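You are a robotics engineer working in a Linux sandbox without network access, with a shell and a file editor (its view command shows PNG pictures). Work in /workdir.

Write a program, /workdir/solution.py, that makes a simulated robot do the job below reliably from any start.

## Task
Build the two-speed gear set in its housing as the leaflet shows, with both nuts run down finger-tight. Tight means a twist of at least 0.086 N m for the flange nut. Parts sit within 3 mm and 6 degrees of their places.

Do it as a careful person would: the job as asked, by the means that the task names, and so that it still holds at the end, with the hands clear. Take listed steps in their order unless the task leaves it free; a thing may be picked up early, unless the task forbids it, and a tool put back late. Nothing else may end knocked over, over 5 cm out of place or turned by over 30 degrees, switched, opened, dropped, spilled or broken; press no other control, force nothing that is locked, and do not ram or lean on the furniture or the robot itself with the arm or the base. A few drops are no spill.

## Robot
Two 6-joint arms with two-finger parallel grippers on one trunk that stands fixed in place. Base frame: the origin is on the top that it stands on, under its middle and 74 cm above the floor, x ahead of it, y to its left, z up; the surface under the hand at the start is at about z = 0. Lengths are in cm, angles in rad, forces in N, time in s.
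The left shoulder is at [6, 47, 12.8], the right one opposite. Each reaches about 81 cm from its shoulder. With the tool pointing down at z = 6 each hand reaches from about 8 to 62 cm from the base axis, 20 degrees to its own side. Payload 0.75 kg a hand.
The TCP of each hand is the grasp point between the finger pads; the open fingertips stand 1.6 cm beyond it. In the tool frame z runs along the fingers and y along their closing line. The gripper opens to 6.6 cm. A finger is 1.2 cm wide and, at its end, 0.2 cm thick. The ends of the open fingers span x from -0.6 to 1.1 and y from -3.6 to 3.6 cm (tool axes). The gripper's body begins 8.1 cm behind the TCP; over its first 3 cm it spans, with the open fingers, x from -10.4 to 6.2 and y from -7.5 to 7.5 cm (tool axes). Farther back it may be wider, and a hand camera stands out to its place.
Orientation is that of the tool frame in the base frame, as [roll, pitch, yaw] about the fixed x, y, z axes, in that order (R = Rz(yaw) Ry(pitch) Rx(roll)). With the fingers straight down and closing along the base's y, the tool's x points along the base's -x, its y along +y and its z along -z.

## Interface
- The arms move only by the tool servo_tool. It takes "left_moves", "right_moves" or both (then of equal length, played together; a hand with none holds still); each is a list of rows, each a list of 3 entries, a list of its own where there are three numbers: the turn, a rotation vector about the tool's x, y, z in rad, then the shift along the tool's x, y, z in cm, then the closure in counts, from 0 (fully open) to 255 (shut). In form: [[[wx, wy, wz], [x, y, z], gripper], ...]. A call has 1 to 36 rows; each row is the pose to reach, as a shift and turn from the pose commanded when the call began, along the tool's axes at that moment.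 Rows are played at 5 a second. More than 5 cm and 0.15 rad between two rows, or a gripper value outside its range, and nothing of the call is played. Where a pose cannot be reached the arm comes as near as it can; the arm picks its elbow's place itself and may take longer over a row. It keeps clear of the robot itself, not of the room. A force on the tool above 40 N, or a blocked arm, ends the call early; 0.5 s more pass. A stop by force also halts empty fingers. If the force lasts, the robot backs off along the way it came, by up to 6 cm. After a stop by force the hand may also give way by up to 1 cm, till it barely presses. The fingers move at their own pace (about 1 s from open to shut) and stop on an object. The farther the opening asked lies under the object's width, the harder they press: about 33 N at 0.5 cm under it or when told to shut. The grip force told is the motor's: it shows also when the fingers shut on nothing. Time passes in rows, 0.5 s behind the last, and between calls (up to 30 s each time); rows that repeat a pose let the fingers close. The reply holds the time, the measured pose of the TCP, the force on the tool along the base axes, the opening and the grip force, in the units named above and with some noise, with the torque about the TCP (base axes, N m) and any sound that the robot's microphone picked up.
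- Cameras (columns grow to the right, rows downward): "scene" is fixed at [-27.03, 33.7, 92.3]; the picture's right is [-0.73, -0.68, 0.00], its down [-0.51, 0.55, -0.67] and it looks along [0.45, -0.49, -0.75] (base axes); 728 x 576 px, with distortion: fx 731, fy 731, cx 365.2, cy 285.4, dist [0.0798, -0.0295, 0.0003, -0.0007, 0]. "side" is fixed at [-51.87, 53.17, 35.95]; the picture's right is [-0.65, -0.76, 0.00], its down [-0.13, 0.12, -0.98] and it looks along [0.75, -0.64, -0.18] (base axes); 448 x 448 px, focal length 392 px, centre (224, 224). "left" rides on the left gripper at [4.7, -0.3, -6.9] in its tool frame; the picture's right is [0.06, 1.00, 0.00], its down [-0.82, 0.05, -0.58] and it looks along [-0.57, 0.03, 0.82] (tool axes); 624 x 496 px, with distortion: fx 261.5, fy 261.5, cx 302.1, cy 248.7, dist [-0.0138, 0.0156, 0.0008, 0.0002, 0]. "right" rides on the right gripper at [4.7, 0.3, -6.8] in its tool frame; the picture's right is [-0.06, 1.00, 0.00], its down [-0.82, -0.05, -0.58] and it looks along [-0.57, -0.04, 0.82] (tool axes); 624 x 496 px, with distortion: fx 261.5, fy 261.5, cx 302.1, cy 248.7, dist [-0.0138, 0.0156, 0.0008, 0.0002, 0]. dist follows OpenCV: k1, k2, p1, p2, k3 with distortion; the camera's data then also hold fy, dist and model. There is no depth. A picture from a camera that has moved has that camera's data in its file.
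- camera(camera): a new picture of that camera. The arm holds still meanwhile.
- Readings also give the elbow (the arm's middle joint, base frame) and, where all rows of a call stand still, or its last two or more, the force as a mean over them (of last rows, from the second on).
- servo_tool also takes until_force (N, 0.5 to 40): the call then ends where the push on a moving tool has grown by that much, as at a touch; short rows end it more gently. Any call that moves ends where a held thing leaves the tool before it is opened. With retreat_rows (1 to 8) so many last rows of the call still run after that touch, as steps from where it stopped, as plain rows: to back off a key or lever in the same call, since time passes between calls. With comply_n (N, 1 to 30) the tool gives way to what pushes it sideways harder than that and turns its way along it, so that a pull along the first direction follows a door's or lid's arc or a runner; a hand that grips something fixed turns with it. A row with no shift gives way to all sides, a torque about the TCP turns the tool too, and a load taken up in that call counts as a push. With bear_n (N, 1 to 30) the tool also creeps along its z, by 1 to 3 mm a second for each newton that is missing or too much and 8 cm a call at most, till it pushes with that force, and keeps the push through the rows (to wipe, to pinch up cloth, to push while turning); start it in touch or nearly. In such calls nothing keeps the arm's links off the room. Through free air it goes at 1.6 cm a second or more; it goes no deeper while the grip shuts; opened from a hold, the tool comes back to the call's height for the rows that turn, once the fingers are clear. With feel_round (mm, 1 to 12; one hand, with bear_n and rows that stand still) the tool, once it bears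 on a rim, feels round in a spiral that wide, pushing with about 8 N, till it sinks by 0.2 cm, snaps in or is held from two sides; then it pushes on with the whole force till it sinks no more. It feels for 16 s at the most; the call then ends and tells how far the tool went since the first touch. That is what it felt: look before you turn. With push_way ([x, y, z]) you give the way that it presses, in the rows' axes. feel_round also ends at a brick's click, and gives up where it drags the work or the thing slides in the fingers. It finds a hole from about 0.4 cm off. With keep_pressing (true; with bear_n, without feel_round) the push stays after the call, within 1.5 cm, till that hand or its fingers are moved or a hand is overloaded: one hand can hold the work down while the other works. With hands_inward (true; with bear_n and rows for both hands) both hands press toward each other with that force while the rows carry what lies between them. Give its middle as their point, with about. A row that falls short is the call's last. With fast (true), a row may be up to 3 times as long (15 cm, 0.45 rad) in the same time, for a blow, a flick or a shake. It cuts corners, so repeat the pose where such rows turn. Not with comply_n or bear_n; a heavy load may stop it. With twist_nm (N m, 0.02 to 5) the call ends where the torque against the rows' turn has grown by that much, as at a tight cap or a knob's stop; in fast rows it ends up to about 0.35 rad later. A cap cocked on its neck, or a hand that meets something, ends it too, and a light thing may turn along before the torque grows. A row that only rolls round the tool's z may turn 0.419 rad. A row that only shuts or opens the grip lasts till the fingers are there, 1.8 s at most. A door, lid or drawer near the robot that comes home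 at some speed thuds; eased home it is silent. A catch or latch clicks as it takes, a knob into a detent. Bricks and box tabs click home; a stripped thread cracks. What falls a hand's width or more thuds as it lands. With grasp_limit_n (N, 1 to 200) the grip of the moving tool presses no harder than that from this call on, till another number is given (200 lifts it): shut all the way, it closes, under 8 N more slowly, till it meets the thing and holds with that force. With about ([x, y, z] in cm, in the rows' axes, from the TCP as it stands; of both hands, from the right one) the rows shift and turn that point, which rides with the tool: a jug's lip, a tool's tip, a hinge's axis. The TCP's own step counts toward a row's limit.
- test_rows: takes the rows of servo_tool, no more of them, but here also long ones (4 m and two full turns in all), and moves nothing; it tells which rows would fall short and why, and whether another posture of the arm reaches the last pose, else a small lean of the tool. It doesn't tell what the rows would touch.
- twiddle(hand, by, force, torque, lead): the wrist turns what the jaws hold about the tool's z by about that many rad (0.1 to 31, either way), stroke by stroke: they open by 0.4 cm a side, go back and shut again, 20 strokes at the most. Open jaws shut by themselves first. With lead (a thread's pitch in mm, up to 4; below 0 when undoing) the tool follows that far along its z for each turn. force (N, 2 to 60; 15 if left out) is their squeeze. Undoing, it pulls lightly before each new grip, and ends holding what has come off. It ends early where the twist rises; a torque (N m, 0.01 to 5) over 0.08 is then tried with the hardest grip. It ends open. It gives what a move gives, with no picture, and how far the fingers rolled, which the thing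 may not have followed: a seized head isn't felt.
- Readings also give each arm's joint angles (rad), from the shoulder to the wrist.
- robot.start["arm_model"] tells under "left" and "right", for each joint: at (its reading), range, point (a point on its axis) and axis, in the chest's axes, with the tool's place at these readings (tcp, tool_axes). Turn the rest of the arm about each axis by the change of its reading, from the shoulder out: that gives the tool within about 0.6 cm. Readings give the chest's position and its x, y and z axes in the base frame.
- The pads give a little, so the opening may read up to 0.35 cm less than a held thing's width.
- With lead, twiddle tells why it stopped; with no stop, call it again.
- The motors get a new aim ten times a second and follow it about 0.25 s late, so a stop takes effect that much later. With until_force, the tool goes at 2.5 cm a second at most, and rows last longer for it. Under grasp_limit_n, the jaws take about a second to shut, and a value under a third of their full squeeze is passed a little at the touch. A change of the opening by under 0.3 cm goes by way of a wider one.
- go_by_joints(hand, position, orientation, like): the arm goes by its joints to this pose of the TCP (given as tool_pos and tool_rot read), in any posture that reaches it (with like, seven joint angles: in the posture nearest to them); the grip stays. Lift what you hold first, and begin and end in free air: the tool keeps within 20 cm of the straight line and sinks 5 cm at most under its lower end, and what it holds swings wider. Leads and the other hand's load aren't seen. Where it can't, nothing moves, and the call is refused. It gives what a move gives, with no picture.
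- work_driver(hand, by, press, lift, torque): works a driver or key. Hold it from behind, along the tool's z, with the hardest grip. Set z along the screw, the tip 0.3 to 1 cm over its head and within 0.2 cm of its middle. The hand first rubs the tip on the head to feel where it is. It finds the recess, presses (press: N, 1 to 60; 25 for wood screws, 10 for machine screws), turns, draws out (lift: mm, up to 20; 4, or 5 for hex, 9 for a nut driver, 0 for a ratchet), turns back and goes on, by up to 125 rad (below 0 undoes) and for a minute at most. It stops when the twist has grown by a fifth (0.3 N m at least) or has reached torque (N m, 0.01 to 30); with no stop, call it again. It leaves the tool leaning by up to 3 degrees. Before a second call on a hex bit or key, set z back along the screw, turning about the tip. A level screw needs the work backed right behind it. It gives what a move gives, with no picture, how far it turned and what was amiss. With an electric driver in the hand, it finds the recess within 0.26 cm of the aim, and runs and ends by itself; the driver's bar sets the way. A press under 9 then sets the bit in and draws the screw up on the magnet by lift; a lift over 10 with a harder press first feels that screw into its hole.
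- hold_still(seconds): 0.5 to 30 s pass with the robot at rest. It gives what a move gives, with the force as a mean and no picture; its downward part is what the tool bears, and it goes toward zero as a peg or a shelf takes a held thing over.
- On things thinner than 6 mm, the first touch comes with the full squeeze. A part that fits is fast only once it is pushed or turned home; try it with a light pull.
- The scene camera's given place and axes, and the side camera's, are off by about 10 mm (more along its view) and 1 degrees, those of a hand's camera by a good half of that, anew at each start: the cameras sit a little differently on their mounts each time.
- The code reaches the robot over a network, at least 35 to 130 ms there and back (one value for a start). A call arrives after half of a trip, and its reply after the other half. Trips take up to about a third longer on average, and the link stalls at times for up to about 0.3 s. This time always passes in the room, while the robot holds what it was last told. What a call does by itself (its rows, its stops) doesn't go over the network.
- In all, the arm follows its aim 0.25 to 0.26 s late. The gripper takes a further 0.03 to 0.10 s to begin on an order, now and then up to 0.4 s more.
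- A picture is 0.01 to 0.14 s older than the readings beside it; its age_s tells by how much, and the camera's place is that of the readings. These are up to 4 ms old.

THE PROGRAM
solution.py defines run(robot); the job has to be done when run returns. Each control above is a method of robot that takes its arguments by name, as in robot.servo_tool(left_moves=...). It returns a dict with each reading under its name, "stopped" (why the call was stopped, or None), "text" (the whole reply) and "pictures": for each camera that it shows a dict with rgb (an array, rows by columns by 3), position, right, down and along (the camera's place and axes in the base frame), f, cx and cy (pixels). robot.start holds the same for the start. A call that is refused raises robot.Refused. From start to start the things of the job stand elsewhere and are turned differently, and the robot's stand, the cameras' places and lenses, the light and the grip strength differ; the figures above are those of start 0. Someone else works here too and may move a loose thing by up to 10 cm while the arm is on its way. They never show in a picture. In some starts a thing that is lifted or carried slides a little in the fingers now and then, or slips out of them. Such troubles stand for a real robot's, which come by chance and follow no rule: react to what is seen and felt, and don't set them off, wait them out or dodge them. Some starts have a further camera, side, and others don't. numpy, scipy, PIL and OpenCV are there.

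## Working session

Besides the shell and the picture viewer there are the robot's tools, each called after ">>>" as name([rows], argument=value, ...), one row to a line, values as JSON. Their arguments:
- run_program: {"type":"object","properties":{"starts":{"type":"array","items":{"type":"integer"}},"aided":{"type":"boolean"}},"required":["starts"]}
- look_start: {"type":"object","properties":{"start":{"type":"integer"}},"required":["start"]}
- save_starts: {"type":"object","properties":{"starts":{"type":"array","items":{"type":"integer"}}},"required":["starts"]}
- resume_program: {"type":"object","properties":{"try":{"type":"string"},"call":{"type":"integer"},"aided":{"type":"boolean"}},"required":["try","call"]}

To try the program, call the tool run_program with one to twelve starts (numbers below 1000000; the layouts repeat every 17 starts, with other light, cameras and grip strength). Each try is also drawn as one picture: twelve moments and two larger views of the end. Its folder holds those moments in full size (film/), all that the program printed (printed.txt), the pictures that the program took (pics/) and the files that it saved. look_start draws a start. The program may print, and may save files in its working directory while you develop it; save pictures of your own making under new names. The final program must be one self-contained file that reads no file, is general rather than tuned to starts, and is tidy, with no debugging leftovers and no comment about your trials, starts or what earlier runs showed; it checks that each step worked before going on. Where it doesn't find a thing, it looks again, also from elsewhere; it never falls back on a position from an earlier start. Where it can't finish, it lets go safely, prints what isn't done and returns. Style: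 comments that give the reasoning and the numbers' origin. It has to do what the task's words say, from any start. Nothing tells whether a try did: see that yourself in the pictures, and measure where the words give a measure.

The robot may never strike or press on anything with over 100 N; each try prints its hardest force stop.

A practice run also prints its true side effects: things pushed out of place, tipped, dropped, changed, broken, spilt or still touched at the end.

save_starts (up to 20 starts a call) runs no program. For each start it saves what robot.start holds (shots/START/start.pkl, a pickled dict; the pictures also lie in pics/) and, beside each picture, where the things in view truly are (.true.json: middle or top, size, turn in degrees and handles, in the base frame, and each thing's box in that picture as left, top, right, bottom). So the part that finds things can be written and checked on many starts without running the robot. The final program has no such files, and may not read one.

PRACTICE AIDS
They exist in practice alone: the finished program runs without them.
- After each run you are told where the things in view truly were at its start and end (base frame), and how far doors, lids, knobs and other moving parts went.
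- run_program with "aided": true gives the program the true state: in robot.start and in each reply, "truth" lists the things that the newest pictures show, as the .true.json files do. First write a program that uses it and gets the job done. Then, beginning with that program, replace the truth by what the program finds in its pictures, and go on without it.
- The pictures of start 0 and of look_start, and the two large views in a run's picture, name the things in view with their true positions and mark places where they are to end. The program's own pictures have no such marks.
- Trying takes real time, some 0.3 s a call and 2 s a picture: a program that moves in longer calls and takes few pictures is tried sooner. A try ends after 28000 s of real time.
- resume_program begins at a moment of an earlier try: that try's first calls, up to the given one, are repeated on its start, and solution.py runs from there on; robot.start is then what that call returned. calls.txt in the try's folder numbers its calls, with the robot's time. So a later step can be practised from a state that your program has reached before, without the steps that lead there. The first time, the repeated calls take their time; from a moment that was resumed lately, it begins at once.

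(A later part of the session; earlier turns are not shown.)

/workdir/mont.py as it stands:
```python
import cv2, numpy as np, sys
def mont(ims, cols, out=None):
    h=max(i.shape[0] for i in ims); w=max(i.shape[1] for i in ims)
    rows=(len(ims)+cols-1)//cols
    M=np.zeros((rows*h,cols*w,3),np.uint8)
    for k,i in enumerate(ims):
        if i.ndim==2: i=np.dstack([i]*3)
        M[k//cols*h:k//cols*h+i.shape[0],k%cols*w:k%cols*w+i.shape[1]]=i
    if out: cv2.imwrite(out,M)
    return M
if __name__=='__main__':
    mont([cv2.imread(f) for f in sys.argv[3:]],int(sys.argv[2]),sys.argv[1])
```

>>> run_program(starts=[0], aided=true)

```text
start 0: the program ran to its end; ended at 21 s after 25 calls; force stops 0; side effects: none; picture: runs/002_start0/film.png
truly, at the start (base frame, cm): ball bearing middle [33.7, 12.5, 0.5], turned 6.0 degrees; ball bearing middle [39.9, -5.4, 0.5], turned 167.0 degrees; ball bearing middle [46.2, -4.6, 0.5], turned -174.0 degrees; ball bearing middle [14.3, -2.3, 0.5], turned 70.0 degrees; input shaft middle [41.0, 17.5, 5.0], turned -25.0 degrees; output shaft middle [41.0, 12.5, 5.0], turned -12.0 degrees; small drive gear middle [46.6, 27.0, 0.7], turned -127.0 degrees; large driven gear middle [16.5, -15.4, 0.7], turned -79.0 degrees; large drive gear middle [19.9, -40.3, 0.7], turned 95.0 degrees; small driven gear middle [46.3, 7.4, 0.7], turned -62.0 degrees; spacer sleeve middle [33.0, -42.8, 1.0], turned 106.0 degrees; grooved shift collar middle [46.2, -16.5, 1.0], turned -137.0 degrees; shift fork middle [6.8, -18.4, 1.2], turned -87.0 degrees; shift rail middle [41.0, 7.5, 3.8], turned 92.0 degrees; bearing plate middle [42.7, -39.6, 0.5], turned -90.0 degrees; flange nut middle [21.3, -27.6, 0.5],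 turned 98.0 degrees
truly, at the end (base frame, cm): ball bearing middle [33.7, 12.5, 0.5], turned 6.0 degrees; ball bearing middle [39.9, -5.4, 0.5], turned 167.0 degrees; ball bearing middle [46.2, -4.6, 0.5], turned -174.0 degrees; ball bearing middle [14.3, -2.3, 0.5], turned 70.0 degrees; input shaft middle [41.0, 17.5, 5.0], turned -25.0 degrees; output shaft middle [41.0, 12.5, 5.0], turned -12.0 degrees; small drive gear middle [46.6, 27.0, 0.7], turned -127.0 degrees; large driven gear middle [16.5, -15.4, 0.7], turned -79.0 degrees; large drive gear middle [19.9, -40.3, 0.7], turned 95.0 degrees; small driven gear middle [46.3, 7.4, 0.7], turned -62.0 degrees; spacer sleeve middle [33.0, -42.8, 1.0], turned 106.0 degrees; grooved shift collar middle [46.2, -16.5, 1.0], turned -137.0 degrees; shift fork middle [6.8, -18.4, 1.2], turned -87.0 degrees; shift rail middle [41.0, 7.5, 3.8], turned 92.0 degrees; bearing plate middle [42.7, -39.6, 0.5], turned -90.0 degrees; flange nut middle [21.3, -27.6, 0.5], turned 98.0 degrees
p_width: 6.59
right_grip_force: 0.0
right_joint angles: [0.799, 0.288, 0.0, 1.559, -0.37, 1.005, 0.949]
right_elbow: [15.9, -36.8, 39.92]
right joints allow a turn about the tool's z of: [2.094, -4.014]
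chest position: [-0.01, 0.0, 12.8]
chest axes: [[1.0, 0.0, 0.0], [0.0, 1.0, 0.0], [0.0, 0.0, 1.0]]
CAM 0.663306474685669 taken ['stopped', 'text', 'taken', 'truth', 'pictures']
[{'name': 'ball bearing', 'centre': [33.7, 12.5, 0.5], 'size': [3.2, 3.2, 1.0], 'yaw': 6.0, 'tilt': 0, 'foot_top_z': [0.0, 1.0]}, {'name': 'ball bearing', 'centre': [39.9, -5.4, 0.5], 'size': [3.2, 3.2, 1.0], 'yaw': 167.0, 'tilt': 0, 'foot_top_z': [0.0, 1.0]}, {'name': 'ball bearing', 'centre': [46.2, -4.6, 0.5], 'size': [3.2, 3.2, 1.0], 'yaw': -174.0, 'tilt': 0, 'foot_top_z': [0.0, 1.0]}, {'name': 'ball bearing', 'centre': [14.3, -2.3, 0.5], 'size': [3.2, 3.2, 1.0], 'yaw': 70.0, 'tilt': 0, 'foot_top_z': [0.0, 1.0]}, {'name': 'input shaft', 'centre': [41.0, 17.5, 5.0], 'size': [2.0, 2.0, 8.2], 'yaw': -25.0, 'tilt': 0, 'foot_top_z': [0.9, 9.1]}, {'name': 'output shaft', 'centre': [41.0, 12.5, 5.0], 'size': [2.0, 2.0, 8.2], 'yaw': -12.0, 'tilt': 0, 'foot_top_z': [0.9, 9.1]}, {'name': 'small drive gear', 'centre': [46.6, 27.0, 0.7], 'size': [3.8, 3.8, 1.4], 'yaw': -127.0, 'tilt': 0, 'foot_top_z': [0.0, 1.4]}, {'name': 'large driven gear', 'centre': [16.5, -15.4, 0.7], 'size': [5.4, 5.4, 1.4], 'yaw': -79.0, 'tilt': 0, 'foot_top_z': [0.0, 1.4]}, {'name': 'large drive gear', 'centre': [19.9, -40.3, 0.7], 'size': [5.4, 5.4, 1.4], 'yaw': 95.0, 'tilt': 0, 'foot_top_z': [0.0, 1.4]}, {'name': 'small driven gear', 'centre': [46.3, 7.4, 0.7], 'size': [3.8, 3.8, 1.4], 'yaw': -62.0, 'tilt': 0, 'foot_top_z': [0.0, 1.4]}, {'name': 'spacer sleeve', 'centre': [33.0, -42.8, 1.0], 'size': [2.2, 2.2, 2.0], 'yaw': 106.0, 'tilt': 0, 'foot_top_z': [0.0, 2.0]}, {'name': 'grooved shift collar', 'centre': [46.2, -16.5, 1.0], 'size': [3.2, 3.2, 2.0], 'yaw': -137.0, 'tilt': 0, 'foot_top_z': [0.0, 2.0]}, {'name': 'shift fork',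 'centre': [6.8, -18.4, 1.2], 'size': [6.6, 3.7, 2.4], 'yaw': -87.0, 'tilt': 0, 'foot_top_z': [0.0, 2.4]}, {'name': 'shift rail', 'centre': [41.0, 7.5, 3.8], 'size': [0.8, 0.8, 6.8], 'yaw': 92.0, 'tilt': 0, 'foot_top_z': [0.4, 7.2]}, {'name': 'bearing plate', 'centre': [42.7, -39.6, 0.5], 'size': [18.4, 6.9, 1.0], 'yaw': -90.0, 'tilt': 0, 'foot_top_z': [0.0, 1.0]}, {'name': 'flange nut', 'centre': [21.3, -27.6, 0.5], 'size': [2.1, 2.1, 1.0], 'yaw': 98.0, 'tilt': 0, 'foot_top_z': [0.0, 1.0]}]
```

```bash
cd /workdir; ls runs runs/002_start0 runs/002_start0/*/; head -c 2500 runs/002_start0/printed.txt; head -c 600 runs/002_start0/calls.txt; grep -E '^(GO|CAM)' runs/002_start0/printed.txt | cut -c1-60
```

```text
runs:
002_start0

runs/002_start0:
calls.txt
film
film.png
pics
printed.txt
solution.py

runs/002_start0/film/:
00_0s.png
01_0s.png
02_6s.png
03_6s.png
04_6s.png
05_12s.png
06_12s.png
07_17s.png
08_17s.png
09_17s.png
10_21s.png
11_21s.png

runs/002_start0/pics/:
000_left.json
000_left.png
000_right.json
000_right.png
000_scene.json
000_scene.png
000_side.json
000_side.png
002_right.json
002_right.png
004_right.json
004_right.png
008_right.json
008_right.png
010_right.json
010_right.png
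012_right.json
012_right.png
015_right.json
015_right.png
017_right.json
017_right.png
019_right.json
019_right.png
022_right.json
022_right.png
024_right.json
024_right.png
026_right.json
026_right.png
028_right.json
028_right.png
/workdir/runs/002_start0 ['.link', 'solution.py', 'printed.txt', 'pics']
GO [53, -17, 30] 1.170929193496704 [] time_s: 2.2
left_tool_pos: [33.8, 10.33, 25.37]
left_tool_rot: [3.122, -0.012, 3.137]
left_force: [2.2, -3.2, 3.1]
left_wrist_torque: [0.05, 0.09, 0.0]
left_grip_width: 6.59
left_grip_force: 0.0
left_joint angles: [0.923, 0.41, 0.0, 0.913, -0.002, 1.843, 0.916]
left_elbow: [16.48, 33.12, 37.89]
right_tool_pos: [52.92, -16.73, 29.81]
right_tool_rot: [-3.138, 0.429, -3.142]
right_force: [-8.2, -6.0, -5.8]
right_wrist_torque: [0.07, 0.05, -0.04]
right_grip_width: 6.59
right_grip_force: 0.0
right_joint angles: [0.667, 0.674, 0.0, 0.358, -0.267, 1.761, 0.569]
right_elbow: [24.39, -32.6, 32.6]
right joints allow a turn about the tool's z of: [2.443, -3.491]
chest position: [-0.01, 0.0, 12.8]
chest axes: [[1.0, 0.0, 0.0], [0.0, 1.0, 0.0], [0.0, 0.0, 1.0]]
CAM 0.7670953273773193 taken ['stopped', 'text', 'taken', 'truth', 'pictures']
GO [53, -9, 30] 0.4558522701263428 [] time_s: 3.1
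left_tool_pos: [33.8, 10.33, 25.37]
left_tool_rot: [3.122, -0.012, 3.137]
left_force: [2.0, -3.9, 2.1]
left_wrist_torque: [0.09, 0.08, -0.03]
left_grip_width: 6.59
left_grip_force: 0.0
left_joint angles: [0.923, 0.41, 0.0, 0.913, -0.002, 1.843, 0.916]
left_elbow: [16.48, 33.12, 37.89]
right_tool_pos: [53.15, -16.5, 30.2]
right_tool_rot: [3.135, 0.445, 3.133]
right_force: [-1.9, -2.7, 0.2]
right_wrist_torque: [0.12, 0.01, -0.03]
right_grip_width: 6.59
right_grip_force: 0.0
right_joint angles: [0.668, 0.731, 0.0, 0.234, -0.276, 1.808, 0.56]
right_elbow: [25.21, -31.81, 31.2]
right hand out of reach, approached as far as the arm can: row 1 (row 1: the arm is stretched; short by 2.0 cm and 0.0 rad)
right joints allow a turn about the tool's z of: [2.443, -3.491]
chest position: [-0.01, 0.0, 12.8]
chest axes: [[1.0, 0.0, 0.0], [0.0, 1.0, 0.0], [0.0, 0.0, 1.0]]
CAM 0.6473968029022217 taken ['stopped', 'text', 'taken', 'truth', 'pictures']
GO [30, 40, 30] 1.941453456878662 [] time_s: 6.0
left_tool_pos: [30.26, 39.79, 29.99]
left_tool_rot: [-3.131, 0.004, -3.138]
left_force: [4.3, -2.0, 4.4]
left_wrist_torque: [0.02, -0.13, 0.11]
left_grip_width: 6.59
left_grip_force: 0.0
left_joint angles: [0.281, -0.328, 0.0, 1.669, 0.01, 1.794, 0.286]
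left_elbow: [2.1, 48.09, 43.1]
right_tool_pos: [53.14, -16.48, 30.02]
right_tool_rot: [3.14, 0.44, 3.133]
right_force: [-1.4, -1.9, 0.5]
right_wrist_torque: [0.13, -0.03, -0.01]
right_grip_width: 6.59
right_grip_force: 0.1
right_joint angles: [0.668, 1 2.2 s servo_tool
2 2.3 s camera
3 3.1 s servo_tool
4 3.2 s camera
5 6.0 s servo_tool
6 6.8 s servo_tool
7 6.9 s camera
8 7.7 s servo_tool
9 7.8 s camera
10 10.3 s servo_tool
11 10.4 s camera
12 11.7 s servo_tool
13 11.7 s camera
14 12.9 s servo_tool
15 13.0 s camera
16 14.2 s servo_tool
17 14.3 s camera
18 16.7 s servo_tool
19 16.8 s camera
20 18.0 s servo_tool
21 18.1 s camera
22 19.3 s servo_tool
23 19.4 s camera
24 20.6 s servo_tool
25 20.7 s camera
GO [53, -17, 30] 1.170929193496704 [] time_s: 2.2
CAM 0.7670953273773193 taken ['stopped', 'text', 'taken', 't
GO [53, -9, 30] 0.4558522701263428 [] time_s: 3.1
CAM 0.6473968029022217 taken ['stopped', 'text', 'taken', 't
GO [30, 40, 30] 1.941453456878662 [] time_s: 6.0
GO [53, -1, 30] 0.7960069179534912 [] time_s: 6.8
CAM 0.6551930904388428 taken ['stopped', 'text', 'taken', 't
GO [53, 7, 30] 0.4224717617034912 [] time_s: 7.7
CAM 0.6787271499633789 taken ['stopped', 'text', 'taken', 't
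GO [49, -17, 22] 1.3504209518432617 [] time_s: 10.3
CAM 0.7728369235992432 taken ['stopped', 'text', 'taken', 't
GO [49, -9, 22] 0.6412181854248047 [] time_s: 11.7
CAM 1.0528085231781006 taken ['stopped', 'text', 'taken', 't
GO [49, -1, 22] 0.5863101482391357 [] time_s: 12.9
CAM 0.6764264106750488 taken ['stopped', 'text', 'taken', 't
GO [49, 7, 22] 0.6198940277099609 [] time_s: 14.2
CAM 0.6960923671722412 taken ['stopped', 'text', 'taken', 't
GO [45, -17, 14] 1.1973092555999756 [] time_s: 16.7
CAM 1.0685124397277832 taken ['stopped', 'text', 'taken', 't
GO [45, -9, 14] 0.5844438076019287 [] time_s: 18.0
CAM 0.7217378616333008 taken ['stopped', 'text', 'taken', 't
GO [45, -1, 14] 0.5794241428375244 [] time_s: 19.3
CAM 0.7313694953918457 taken ['stopped', 'text', 'taken', 't
GO [45, 7, 14] 0.5891158580780029 [] time_s: 20.6
CAM 0.663306474685669 taken ['stopped', 'text', 'taken', 'tr
```

View /workdir/runs/002_start0/film.png

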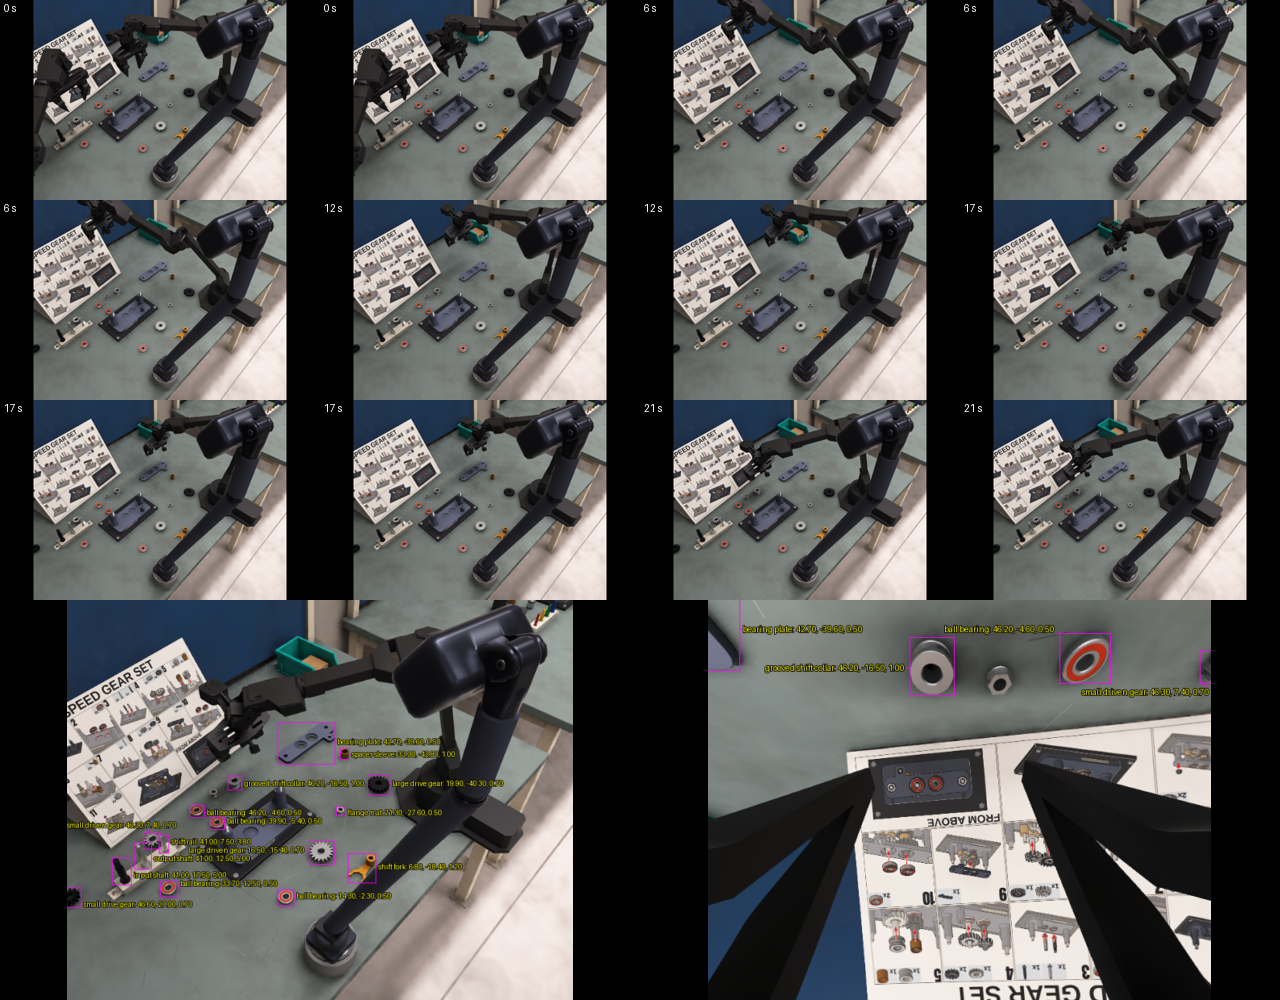

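```bash
cd /workdir; cat > t.py <<'E'
import pickle,numpy as np,cv2
from scipy.optimize import least_squares
def ray(c,uv):
    K=np.array([[c['f'],0,c['cx']],[0,c.get('fy',c['f']),c['cy']],[0,0,1]])
    p=cv2.undistortPoints(np.array([[uv]],float),K,np.array(c.get('dist',np.zeros(5))))[0,0]
    return p[0]*c['right']+p[1]*c['down']+c['along']
for s,pts in ((1,[(249,207),(447,237),(247,63),(475,93)]),(6,[(1011-728,143),(1194-728,168),(1003-728,2),(1234-728,32)]),(16,[(1667-1456,769-576),(1881-1456,753-576),(1626-1456,610-576),(1885-1456,593-576)])):
    c=pickle.load(open(f'shots/{s}/start.pkl','rb'))['pictures']['scene']
    r=[ray(c,p) for p in pts]
    def P(v):
        return [c['position']+r[i]*(v[i//2]-c['position'][2])/r[i][2] for i in range(4)]
    def f(v):
        p=P([0.3,v[0]]); return (p[1]-p[0])-(p[3]-p[2])
    v=least_squares(f,[20]).x
    print(np.round(P([0.3,v[0]]),1))
c=pickle.load(open(f'shots/2/start.pkl','rb'))['pictures']['scene']
for p in [(941-728,385),(1143-728,500)]:
    r=ray(c,p); print(c['position']-r*c['position'][2]/r[2])
E
python3 t.py
```

```text
[[ 44.9  27.2   0.3]
 [ 52.1 -14.8   0.3]
 [ 60.7  29.9  25. ]
 [ 68.2 -12.1  25. ]]
[[ 53.4  16.1   0.3]
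 [ 55.1 -26.1   0.3]
 [ 69.   16.5  25.3]
 [ 70.8 -25.7  25.3]]
[[ 54.4  23.2   0.3]
 [ 57.1 -20.1   0.3]
 [ 69.7  24.2  26.8]
 [ 72.4 -19.1  26.8]]
[ 47.80981382 -24.54853952   0.        ]
[47.96280641 17.90489241  0.        ]
```

```bash
cd /workdir; cat > solution.py <<'E'
import numpy as np, pickle, os, time
from scipy.spatial.transform import Rotation as Rot
def pose(r,h):
    return np.array(r[h+'_tool_pos'],float), Rot.from_euler('xyz',r[h+'_tool_rot']).as_matrix()
DOWN=np.diag([-1.,1,-1])
def Rz(a): return Rot.from_euler('z',a).as_matrix()
def Ry(a): return Rot.from_euler('y',a).as_matrix()
def run(robot):
    last=robot.start
    cmd={h:list(pose(last,h)) for h in ('left','right')}
    def go(h,p,R,g=0):
        p0,R0=cmd[h]
        d=R0.T@(np.array(p)-p0); w=Rot.from_matrix(R0.T@R).as_rotvec()
        n=int(max(np.linalg.norm(d)/3,np.linalg.norm(w)/0.12))+1
        rows=[[list(w*k/n),list(d*k/n),g] for k in range(1,n+1)]
        r=robot.servo_tool(**{h+'_moves':rows})
        cmd[h]=[np.array(p,float),R]
        if 'reach' in r['text'] or r['stopped']: cmd[h]=list(pose(r,h)); print(r['text'][-400:])
        print('GO',np.round(p,1),r[h+'_tool_pos'])
        return r
    A=np.array([44.9,27.2,.3]); u=np.array([52.1,-14.8,.3])-A; v=np.array([60.7,29.9,25])-A
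    n=np.cross(v,u); n/=np.linalg.norm(n)
    y=-u/np.linalg.norm(u); R=np.stack([np.cross(y,n),y,n],1)
    print(R)
    for h,cols in (('left',(.12,.31,.5)),('right',(.88,.69))):
        home=list(cmd[h])
        go(h,A+u*cols[0]+v*.8-n*14,R)
        for k,a in enumerate(cols):
            for b in (.86,.57,.3)[::(-1)**k]:
                go(h,A+u*a+v*b-n*5,R)
                robot.camera(camera=h)
        go(h,A+u*a+v*.6-n*16,R)
        go(h,*home)
E
```

```text
(no output)
```

>>> run_program(starts=[1])

```text
start 1: the program ran to its end; ended at 36 s after 36 calls; force stops 0; side effects: none; picture: runs/003_start1/film.png
truly, at the start (base frame, cm): ball bearing middle [26.2, 33.5, 0.5], turned -130.0 degrees; ball bearing middle [35.1, 45.0, 0.5], turned 134.0 degrees; ball bearing middle [41.6, 28.2, 0.5], turned -51.0 degrees; ball bearing middle [6.3, 31.0, 0.5], turned 90.0 degrees; input shaft middle [36.0, 32.5, 5.0], turned -25.0 degrees; output shaft middle [36.0, 27.5, 5.0], turned -12.0 degrees; small drive gear middle [17.1, 27.2, 0.7], turned -16.0 degrees; large driven gear middle [15.7, -10.1, 0.7], turned -92.0 degrees; large drive gear middle [20.5, -29.0, 0.7], turned 56.0 degrees; small driven gear middle [35.7, 12.4, 0.7], turned -69.0 degrees; spacer sleeve middle [30.3, -23.6, 1.0], turned 48.0 degrees; grooved shift collar middle [36.9, -27.2, 1.0], turned -109.0 degrees; shift fork middle [44.0, -35.0, 1.2], turned 81.0 degrees; shift rail middle [36.0, 22.5, 3.8], turned 92.0 degrees; bearing plate middle [36.3, -6.8, 0.5], turned -103.0 degrees; flange nut middle [42.6, 15.9, 0.5], turned -120.0 degrees
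truly, at the end (base frame, cm): ball bearing middle [26.2, 33.5, 0.5], turned -130.0 degrees; ball bearing middle [35.1, 45.0, 0.5], turned 134.0 degrees; ball bearing middle [41.6, 28.2, 0.5], turned -51.0 degrees; ball bearing middle [6.3, 31.0, 0.5], turned 90.0 degrees; input shaft middle [36.0, 32.5, 5.0], turned -25.0 degrees; output shaft middle [36.0, 27.5, 5.0], turned -12.0 degrees; small drive gear middle [17.1, 27.2, 0.7], turned -16.0 degrees; large driven gear middle [15.7, -10.1, 0.7], turned -92.0 degrees; large drive gear middle [20.5, -29.0, 0.7], turned 56.0 degrees; small driven gear middle [35.7, 12.4, 0.7], turned -69.0 degrees; spacer sleeve middle [30.3, -23.6, 1.0], turned 48.0 degrees; grooved shift collar middle [36.9, -27.2, 1.0], turned -109.0 degrees; shift fork middle [44.0, -35.0, 1.2], turned 81.0 degrees; shift rail middle [36.0, 22.5, 3.8], turned 92.0 degrees; bearing plate middle [36.3, -6.8, 0.5], turned -103.0 degrees; flange nut middle [42.6, 15.9, 0.5], turned -120.0 degrees
[[-0.53654149 -0.16896382  0.82678562]
 [-0.09197854  0.98562225  0.14173468]
 [-0.83884634 -0.         -0.54436828]]
GO [46.8 22.3 27.7] [46.74, 22.82, 27.29]
GO [55.2 23.8 24.3] [54.88, 23.87, 23.97]
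GO [50.6 23.  17.1] [50.91, 23.14, 16.78]
GO [46.4 22.3 10.4] [46.61, 22.39, 10.83]
GO [47.7 14.3 10.4] [47.81, 14.76, 10.28]
GO [52.  15.  17.1] [51.74, 14.91, 15.46]
GO [56.6 15.8 24.3] [56.28, 15.71, 23.94]
GO [58.   7.8 24.3] [58.09, 8.09, 23.77]
GO [53.4  7.  17.1] [53.64, 7.14, 15.44]
GO [49.1  6.3 10.4] [49.43, 6.53, 9.66]
GO [44.8  5.6 23.8] [45.0, 5.57, 22.01]
GO [30.5 36.6 28.1] [30.85, 36.36, 28.03]
GO [52.3 -9.6 27.7] [52.29, -9.98, 26.93]
GO [60.7 -8.1 24.3] [60.37, -7.99, 23.58]
GO [56.1 -8.9 17.1] [56.39, -9.06, 15.4]
GO [51.8 -9.7 10.4] [52.16, -9.94, 9.18]
GO [50.5 -1.7 10.4] [50.48, -2.13, 9.94]
GO [54.7 -0.9 17.1] [54.5, -0.89, 16.39]
rce: 0.1
right_joint angles: [0.89, 0.995, 0.0, 0.267, -0.656, 1.131, 0.754]
right_elbow: [23.9, -24.91, 24.08]
right hand out of reach, approached as far as the arm can: row 3 (row 3: the arm is stretched; short by 1.7 cm and 0.0 rad)
right joints allow a turn about the tool's z of: [2.269, -3.84]
chest position: [-0.01, 0.01, 12.81]
chest axes: [[1.0, 0.0, 0.0], [0.0, 1.0, 0.0], [0.0, 0.0, 1.0]]
GO [59.3 -0.2 24.3] [58.3, 0.01, 22.17]
GO [46.1 -2.4 23.8] [46.53, -2.49, 22.79]
GO [ 30.  -46.9  32.4] [29.77, -47.17, 31.64]
```

```bash
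cd /workdir; cat > t.py <<'E'
import json,glob,numpy as np,cv2
from mont import mont
A=np.array([44.9,27.2,.3]); u=np.array([52.1,-14.8,.3])-A; v=np.array([60.7,29.9,25])-A
n=np.cross(v,u); n/=np.linalg.norm(n); u/=np.linalg.norm(u); v/=np.linalg.norm(v)
ims=[]
for f in sorted(glob.glob('runs/003_start1/pics/*.png'))[4:]:
    c=json.load(open(f[:-3]+'json')); im=cv2.imread(f)
    p=np.array(c['position']); o=p+n*((A-p)@n)
    X,Y=np.meshgrid(np.arange(-400,400)/45,np.arange(-230,230)/45)
    P=o+X[...,None]*u-(Y[...,None]-2.0)*v-p
    q=P@np.array([c['right'],c['down'],c['along']]).T
    m=(q[...,:2]/q[...,2:]*c['f']+[c['cx'],c['cy']]).astype('f4')
    ims.append(cv2.remap(im,m,None,cv2.INTER_CUBIC))
print(len(ims))
mont([ims[i] for i in (5,9,4,10,3,11)],2,'v/a.png')
mont([ims[i] for i in (0,6,1,7,2,12)],2,'v/b.png')
E
python3 t.py
```

```text
15
```

View /workdir/v/a.png

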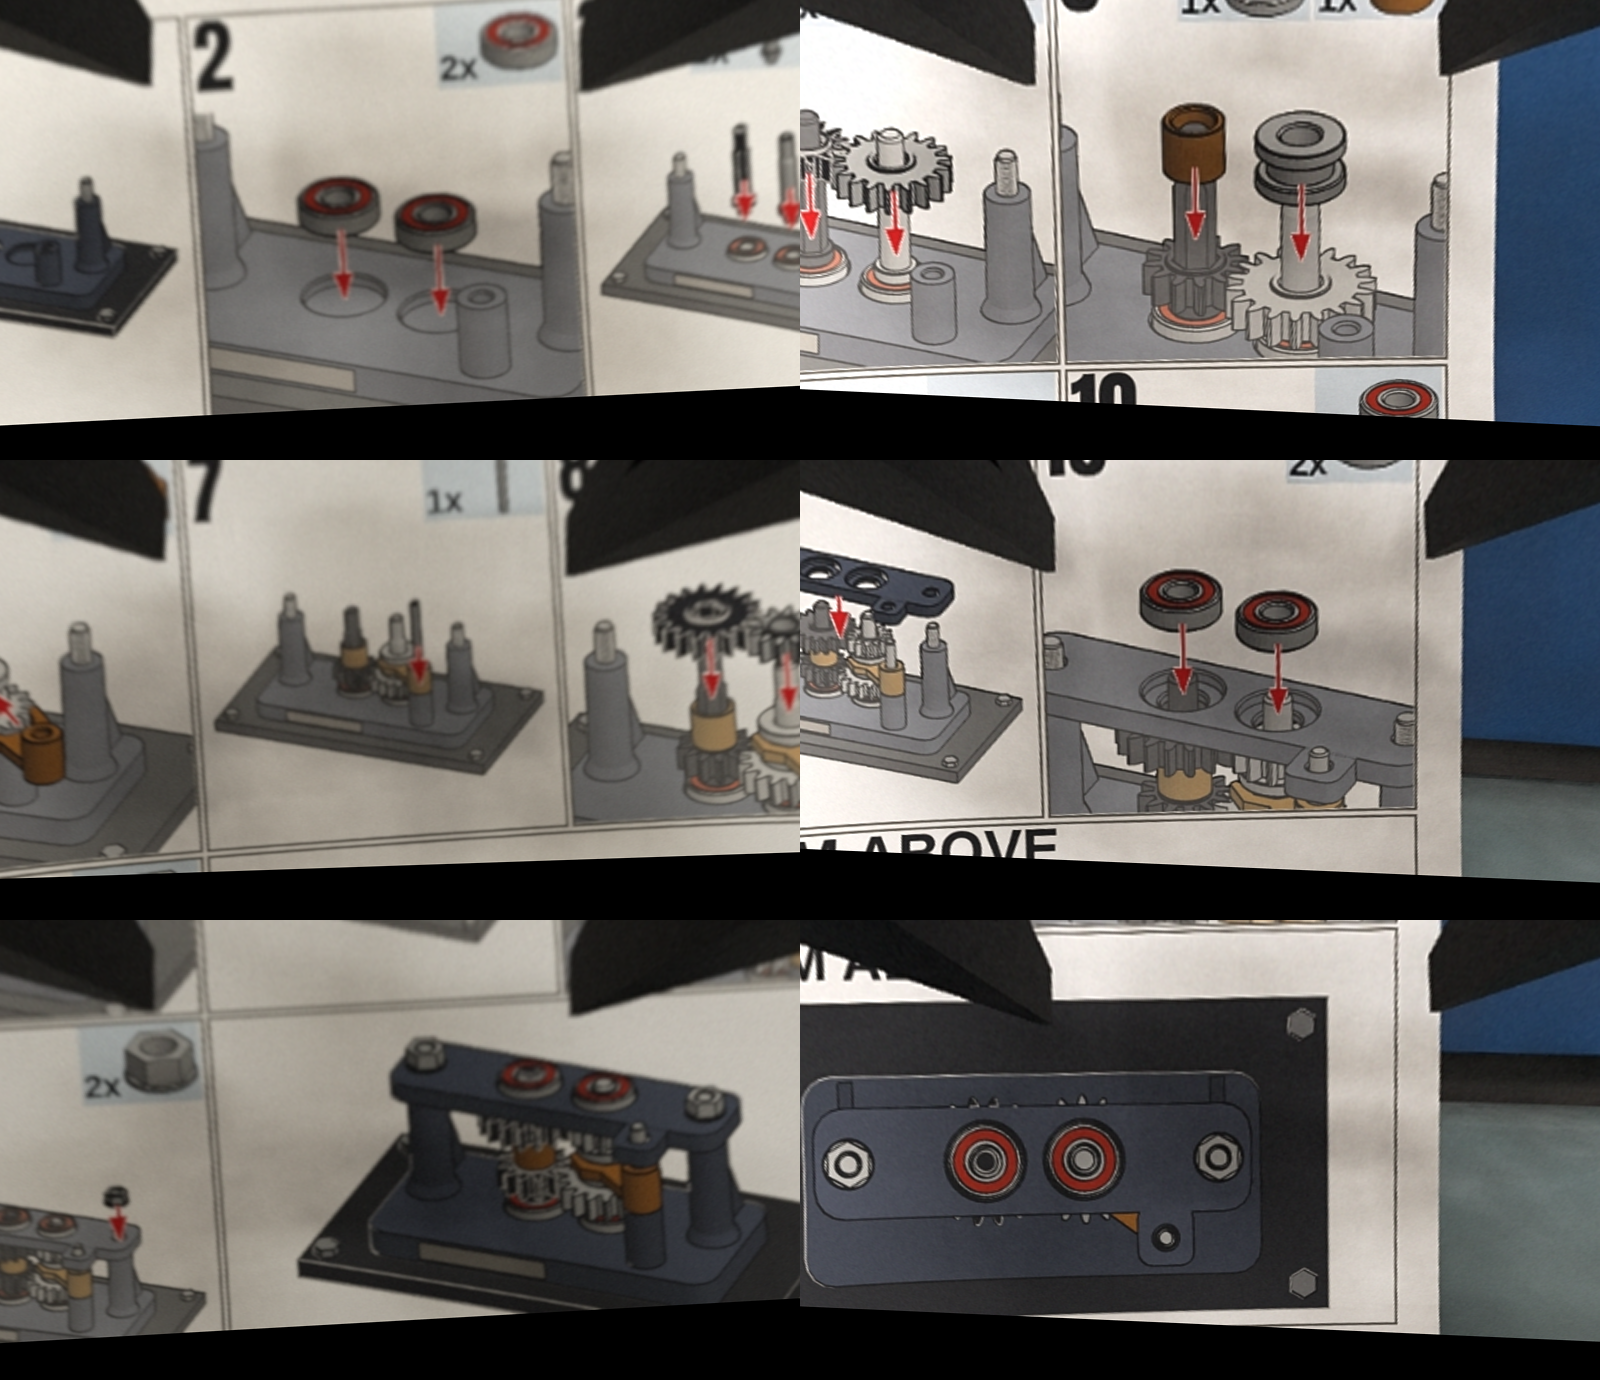

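View /workdir/v/b.png

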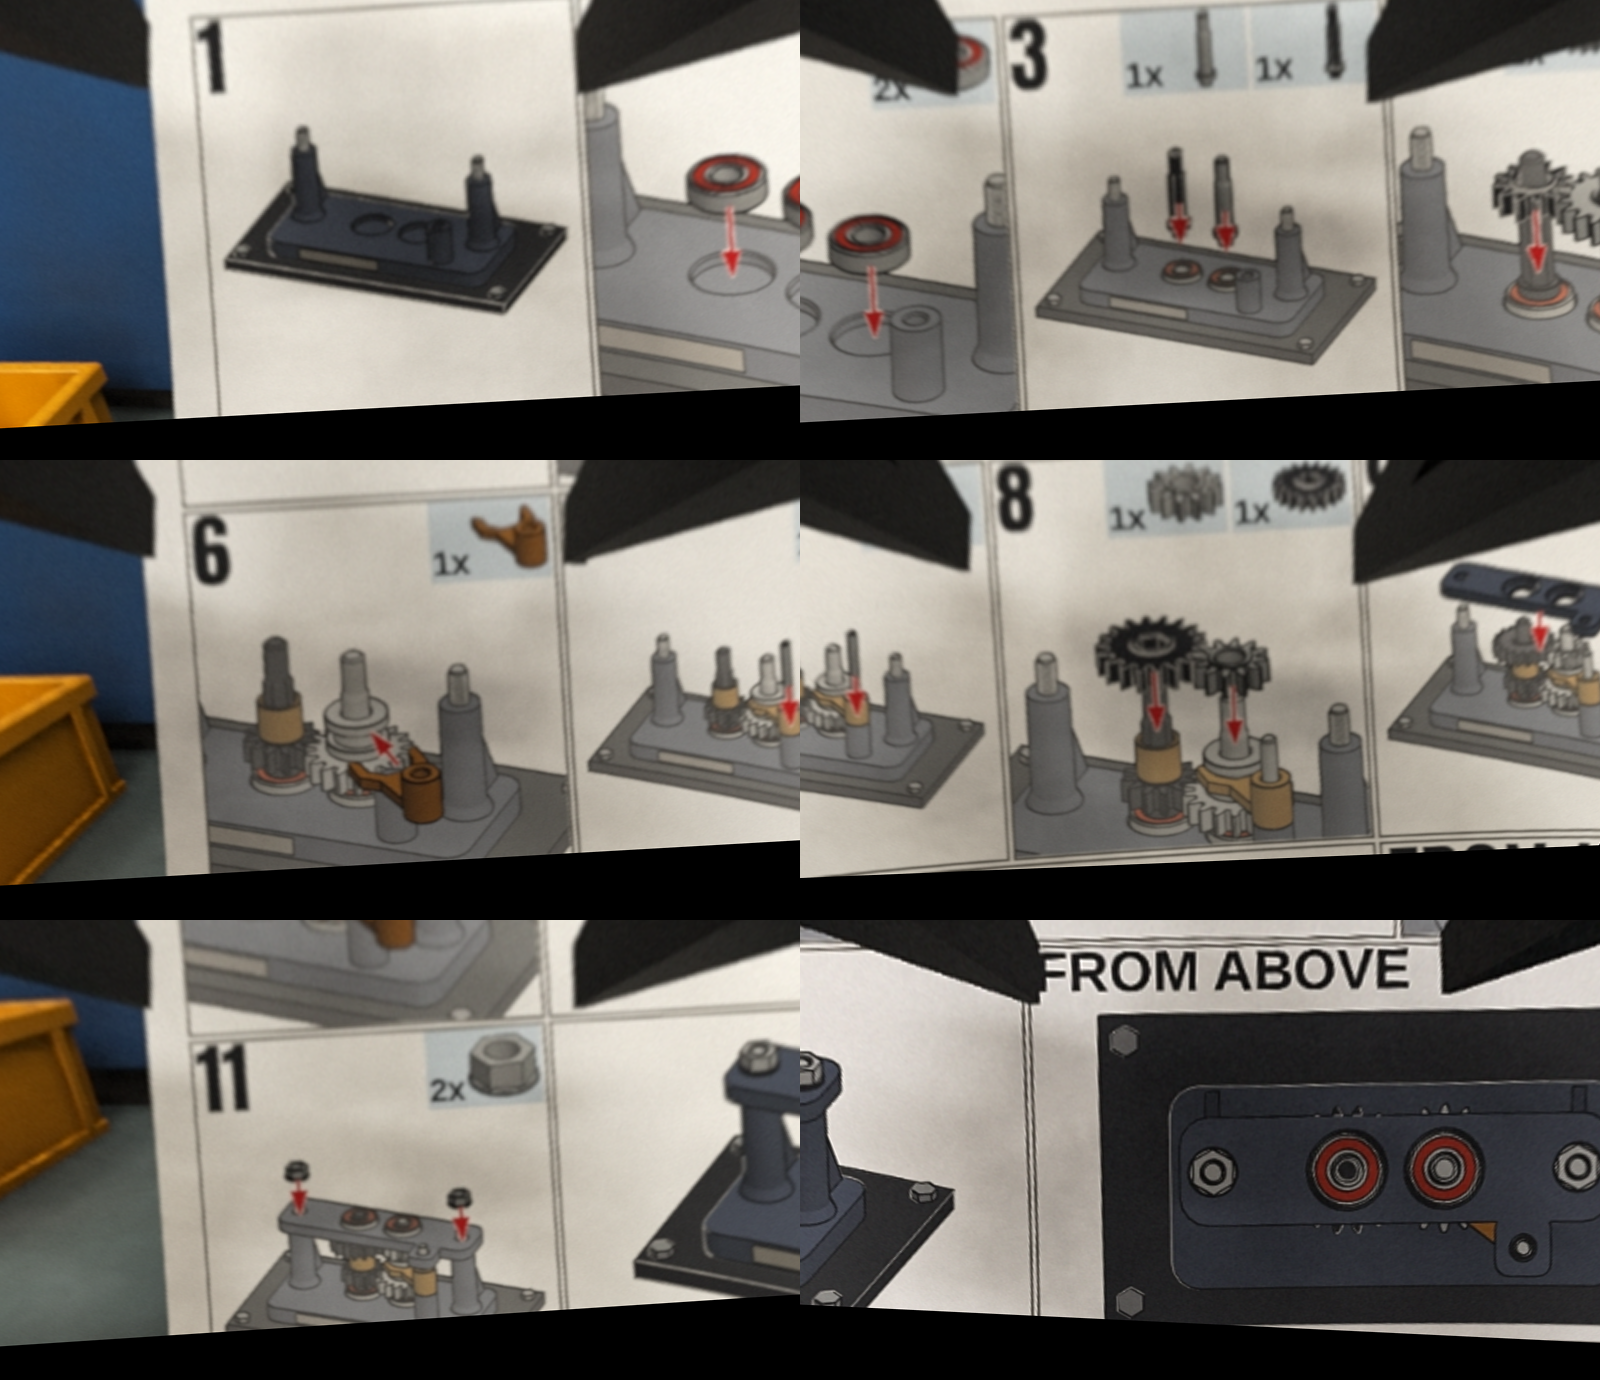

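```bash
cd /workdir; mkdir -p dev; cat > dev/base.py <<'E'
import numpy as np, pickle, os, time, json, glob, cv2
from scipy.spatial.transform import Rotation as Rot
np.set_printoptions(precision=3,suppress=True,linewidth=170)
DOWN=np.diag([-1.,1,-1])
def Rz(a): c,s=np.cos(a),np.sin(a); return np.array([[c,-s,0],[s,c,0],[0,0,1.]])
def Ry(a): c,s=np.cos(a),np.sin(a); return np.array([[c,0,s],[0,1,0],[-s,0,c]])
def Rx(a): c,s=np.cos(a),np.sin(a); return np.array([[1,0,0],[0,c,-s],[0,s,c]])
def T(R=np.eye(3),p=(0,0,0)):
    M=np.eye(4); M[:3,:3]=R; M[:3,3]=p; return M
inv=np.linalg.inv
SH={'left':np.array([6,47,12.8]),'right':np.array([6,-47,12.8])}
L1,L2,L3,OFF=30.585,30.0,19.975,0.19595
def fk(h,a):
    B=Rz(a[0]); F=B@Ry(a[1]+a[2]); R=F@Rz(a[3])@Ry(a[4])@Rz(a[5])
    return T(R,SH[h]+(B@Ry(a[1]+OFF))[:,2]*L1+F[:,2]*L2+R[:,2]*L3)
def ik(h,M):
    w=M[:3,3]-M[:3,2]*L3-SH[h]; d=np.linalg.norm(w)
    if d>L1+L2: return None
    a0=np.arctan2(w[1],w[0])
    up=np.arctan2(np.hypot(w[0],w[1]),w[2])-np.arccos((L1*L1+d*d-L2*L2)/(2*L1*d))
    el=np.arccos((d*d-L1*L1-L2*L2)/(2*L1*L2))
    W=(Rz(a0)@Ry(up+el)).T@M[:3,:3]
    return np.array([a0,up-OFF,el+OFF,np.arctan2(W[1,2],W[0,2]),np.arccos(np.clip(W[2,2],-1,1)),np.arctan2(W[2,1],-W[2,0])])
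def pose(r,h): return T(Rot.from_euler('xyz',r[h+'_tool_rot']).as_matrix(),r[h+'_tool_pos'])
def joints(r,h):
    q=np.delete(np.array(r[h+'_joint angles'],float),2)
    return q*([-1,1,1,-1,1,-1] if h=='left' else 1)
class Log:
    def __init__(s,robot):
        s._r=robot; s.start=robot.start; s.Refused=robot.Refused; s._f=open('log.pkl','wb'); s.note={}; s._w('start',{},robot.start,0)
    def _w(s,n,k,r,dt):
        r=dict(r); r['pictures']={c:dict(p,rgb=cv2.imencode('.png',p['rgb'])[1]) for c,p in r.get('pictures',{}).items()}
        pickle.dump(dict(name=n,args=k,reply=r,dt=dt,note=dict(s.note)),s._f); s._f.flush()
    def __getattr__(s,n):
        def f(**k):
            t=time.time(); r=getattr(s._r,n)(**k); s._w(n,k,r,time.time()-t); return r
        return f
def readlog(d):
    out=[]; f=open(glob.glob(f'/workdir/runs/{d}*/log.pkl')[0],'rb')
    while True:
        try: out.append(pickle.load(f))
        except EOFError: return out
def shots(d):
    out=[]; last=None
    for i,e in enumerate(readlog(d)):
        r=e['reply']
        if 'left_tool_pos' in r: last=r
        for c,p in r['pictures'].items():
            out.append(dict(p,rgb=cv2.imdecode(p['rgb'],1),cam=c,last=last,call=i,note=e['note'],truth=r.get('truth')))
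    return out
class Bot:
    def __init__(s,robot):
        s.r=Log(robot); s.last=robot.start
        s.cmd={h:pose(s.last,h) for h in SH}; s.g={h:0 for h in SH}
    def path(s,h,Ms,g=None,**k):
        if g is not None: s.g[h]=g
        for i in range(0,len(Ms),20):
            part=Ms[i:i+20]
            D=[inv(s.cmd[h])@M for M in part]
            rows=[[Rot.from_matrix(d[:3,:3]).as_rotvec().tolist(),d[:3,3].tolist(),s.g[h]] for d in D]
            s.r.note.update(h=h,cmd=part[-1])
            r=s.last=s.r.servo_tool(**{h+'_moves':rows},**k)
            s.cmd[h]=part[-1]
            if 'reach' in r['text'] or r['stopped']:
                s.cmd[h]=pose(r,h); print('!!',r['stopped'],[l for l in r['text'].split('\n') if not l.startswith(('left_','right_','chest'))]); break
        return r
    def go(s,h,M,g=None,v=4,hold=0,**k):
        A=s.cmd[h]; d=M[:3,3]-A[:3,3]
        a,b=ik(h,A),ik(h,M)
        if b is None: print('no ik',M[:3,3]); return
        sp=b[5]-a[5]-(b[0]-a[0])
        w=Rot.from_matrix(A[:3,:3].T@M[:3,:3]@Rz(-sp)).as_rotvec()
        n=int(max(np.linalg.norm(d)/v,(np.linalg.norm(w)+abs(sp))/0.14))+1
        Ms=[T(A[:3,:3]@Rot.from_rotvec(w*t).as_matrix()@Rz(sp*t),A[:3,3]+d*t) for t in np.arange(1,n+1)/n]
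        return s.path(h,Ms+[M]*hold,g,**k)
    def cam(s,h): return s.r.camera(camera=h)['pictures'][h]
def tool(h,p,yaw=0,pitch=0,lean=0):
    "yaw relative to the radial direction; lean: outward"
    az=np.arctan2(p[1]-SH[h][1],p[0]-SH[h][0])
    return T(Rz(az)@Ry(-lean)@Rz(yaw)@Ry(-pitch)@DOWN,p)
def ray(c,uv):
    K=np.array([[c['f'],0,c['cx']],[0,c.get('fy',c['f']),c['cy']],[0,0,1]])
    p=cv2.undistortPoints(np.array([[uv]],float),K,np.array(c.get('dist',np.zeros(5))))[0,0]
    return p[0]*np.array(c['right'])+p[1]*np.array(c['down'])+c['along']
def ground(c,uv,z=0):
    r=ray(c,uv); return c['position']+r*(z-c['position'][2])/r[2]
E
cat > t.py <<'E'
import sys; sys.path.insert(0,'/workdir/dev')
from base import *
for s in (0,1,5):
    d=pickle.load(open(f'shots/{s}/start.pkl','rb'))
    for h in SH:
        print(ik(h,pose(d,h))-joints(d,h), fk(h,joints({h+'_joint angles':d['arm_model'][h]['at']},h))[:3,3]-d[h+'_tool_pos'])
c=d['pictures']['scene']
print([ground(c,p,1.3) for p in [(289,237),(421,253),(414,313),(279,298)]])
c=pickle.load(open(f'shots/4/start.pkl','rb'))['pictures']['scene']
print([ground(c,(p[0]-728,p[1]-576),1.3) for p in [(1130,799),(1076,822),(1131,936),(1189,909),(1034,957)]])
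E
python3 t.py
```

```text
[-0.     0.    -0.     0.001  0.002 -0.001] [-0.002 -0.007  0.   ]
[-0.001 -0.001  0.003  0.    -0.001 -0.   ] [-0.01   0.032 -0.011]
[-0.001  0.     0.001 -0.001 -0.001 -0.002] [-0.015  0.027 -0.001]
[ 0.     0.     0.001  0.    -0.001  0.002] [-0.011 -0.001 -0.006]
[ 0.    -0.     0.001  0.    -0.002  0.001] [-0.016 -0.005  0.018]
[ 0.001  0.001 -0.002 -0.002  0.     0.002] [ 0.001 -0.026 -0.007]
[array([36.943, 12.039,  1.3  ]), array([ 36.64 , -11.147,   1.3  ]), array([ 25.703, -10.95 ,   1.3  ]), array([25.686, 12.017,  1.3  ])]
[array([32.979, 14.738,  1.3  ]), array([22.642, 14.785,  1.3  ]), array([22.218, -7.249,  1.3  ]), array([32.8  , -7.241,  1.3  ]), array([ 6.748, -3.703,  1.3  ])]
```

```bash
cd /workdir; cat > solution.py <<'E'
import sys; sys.path.insert(0,'/workdir/dev')
from base import *
def run(robot):
    b=Bot(robot); H=np.array([31.2,.5,0])
    home={h:tool(h,[30,SH[h][1],26]) for h in SH}
    for h in SH: b.go(h,home[h])
    b.cam('scene')
    print(robot.test_rows(left_moves=[[[0,0,0],[0,0,0],0],[[0,0,0],[-50,0,0],0]]))
    parts={'left':[(13,26),(35,34),(41,22.5)],'right':[(13,-7),(20,-35),(29,-29),(31,-19),(45,-10),(55,-25)]}
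    for h in SH:
        s=np.sign(SH[h][1])
        b.r.note['what']='housing'
        for k,yaw in enumerate(np.linspace(-2.8,2.8,9)):
            M=tool(h,H+[0,0,15.5],yaw)
            b.go(h,M); b.cam(h)
        for p,yaw,lean in (([-8,s*8,22],1.5,0.3),([-8,s*12,12],0,0.4),([-14,s*2,9],s*1.3,0),([-12,0,6],s*1.3,0.3),([-10,0,24],s*1.,0.3),([0,-s*3,17],0,0.4),([0,-s*3,17],-1.5,0.4),([0,-s*3,17],-2.9,0.4),([0,s*14,20],-2.,0),([-5,s*20,20],0,0)):
            b.go(h,tool(h,H+p,yaw,0,lean)); b.cam(h)
        for p in parts[h]:
            b.r.note['what']=p
            z=4.5 if p[1]!=22.5 else 12.5
            b.go(h,tool(h,[*p,14],0))
            b.go(h,tool(h,[*p,z],0)); b.cam(h)
            M=tool(h,[*p,z],0)@T(p=[-4.2,0,0]); b.go(h,M); b.cam(h)
            b.go(h,tool(h,[*p,z],1.2)); b.cam(h)
            b.go(h,tool(h,[*p,14],0))
        b.go(h,home[h])
        b.r.note['what']='fingers'
        b.go(h,tool(h,[35,s*55,12]))
        for g in (0,60,120,180,230,255):
            r=b.go(h,b.cmd[h],g=g); b.cam(h); print(g,r[h+'_grip_width'],r[h+'_grip_force'])
        b.go(h,home[h],g=0)
E
```

```text
(no output)
```

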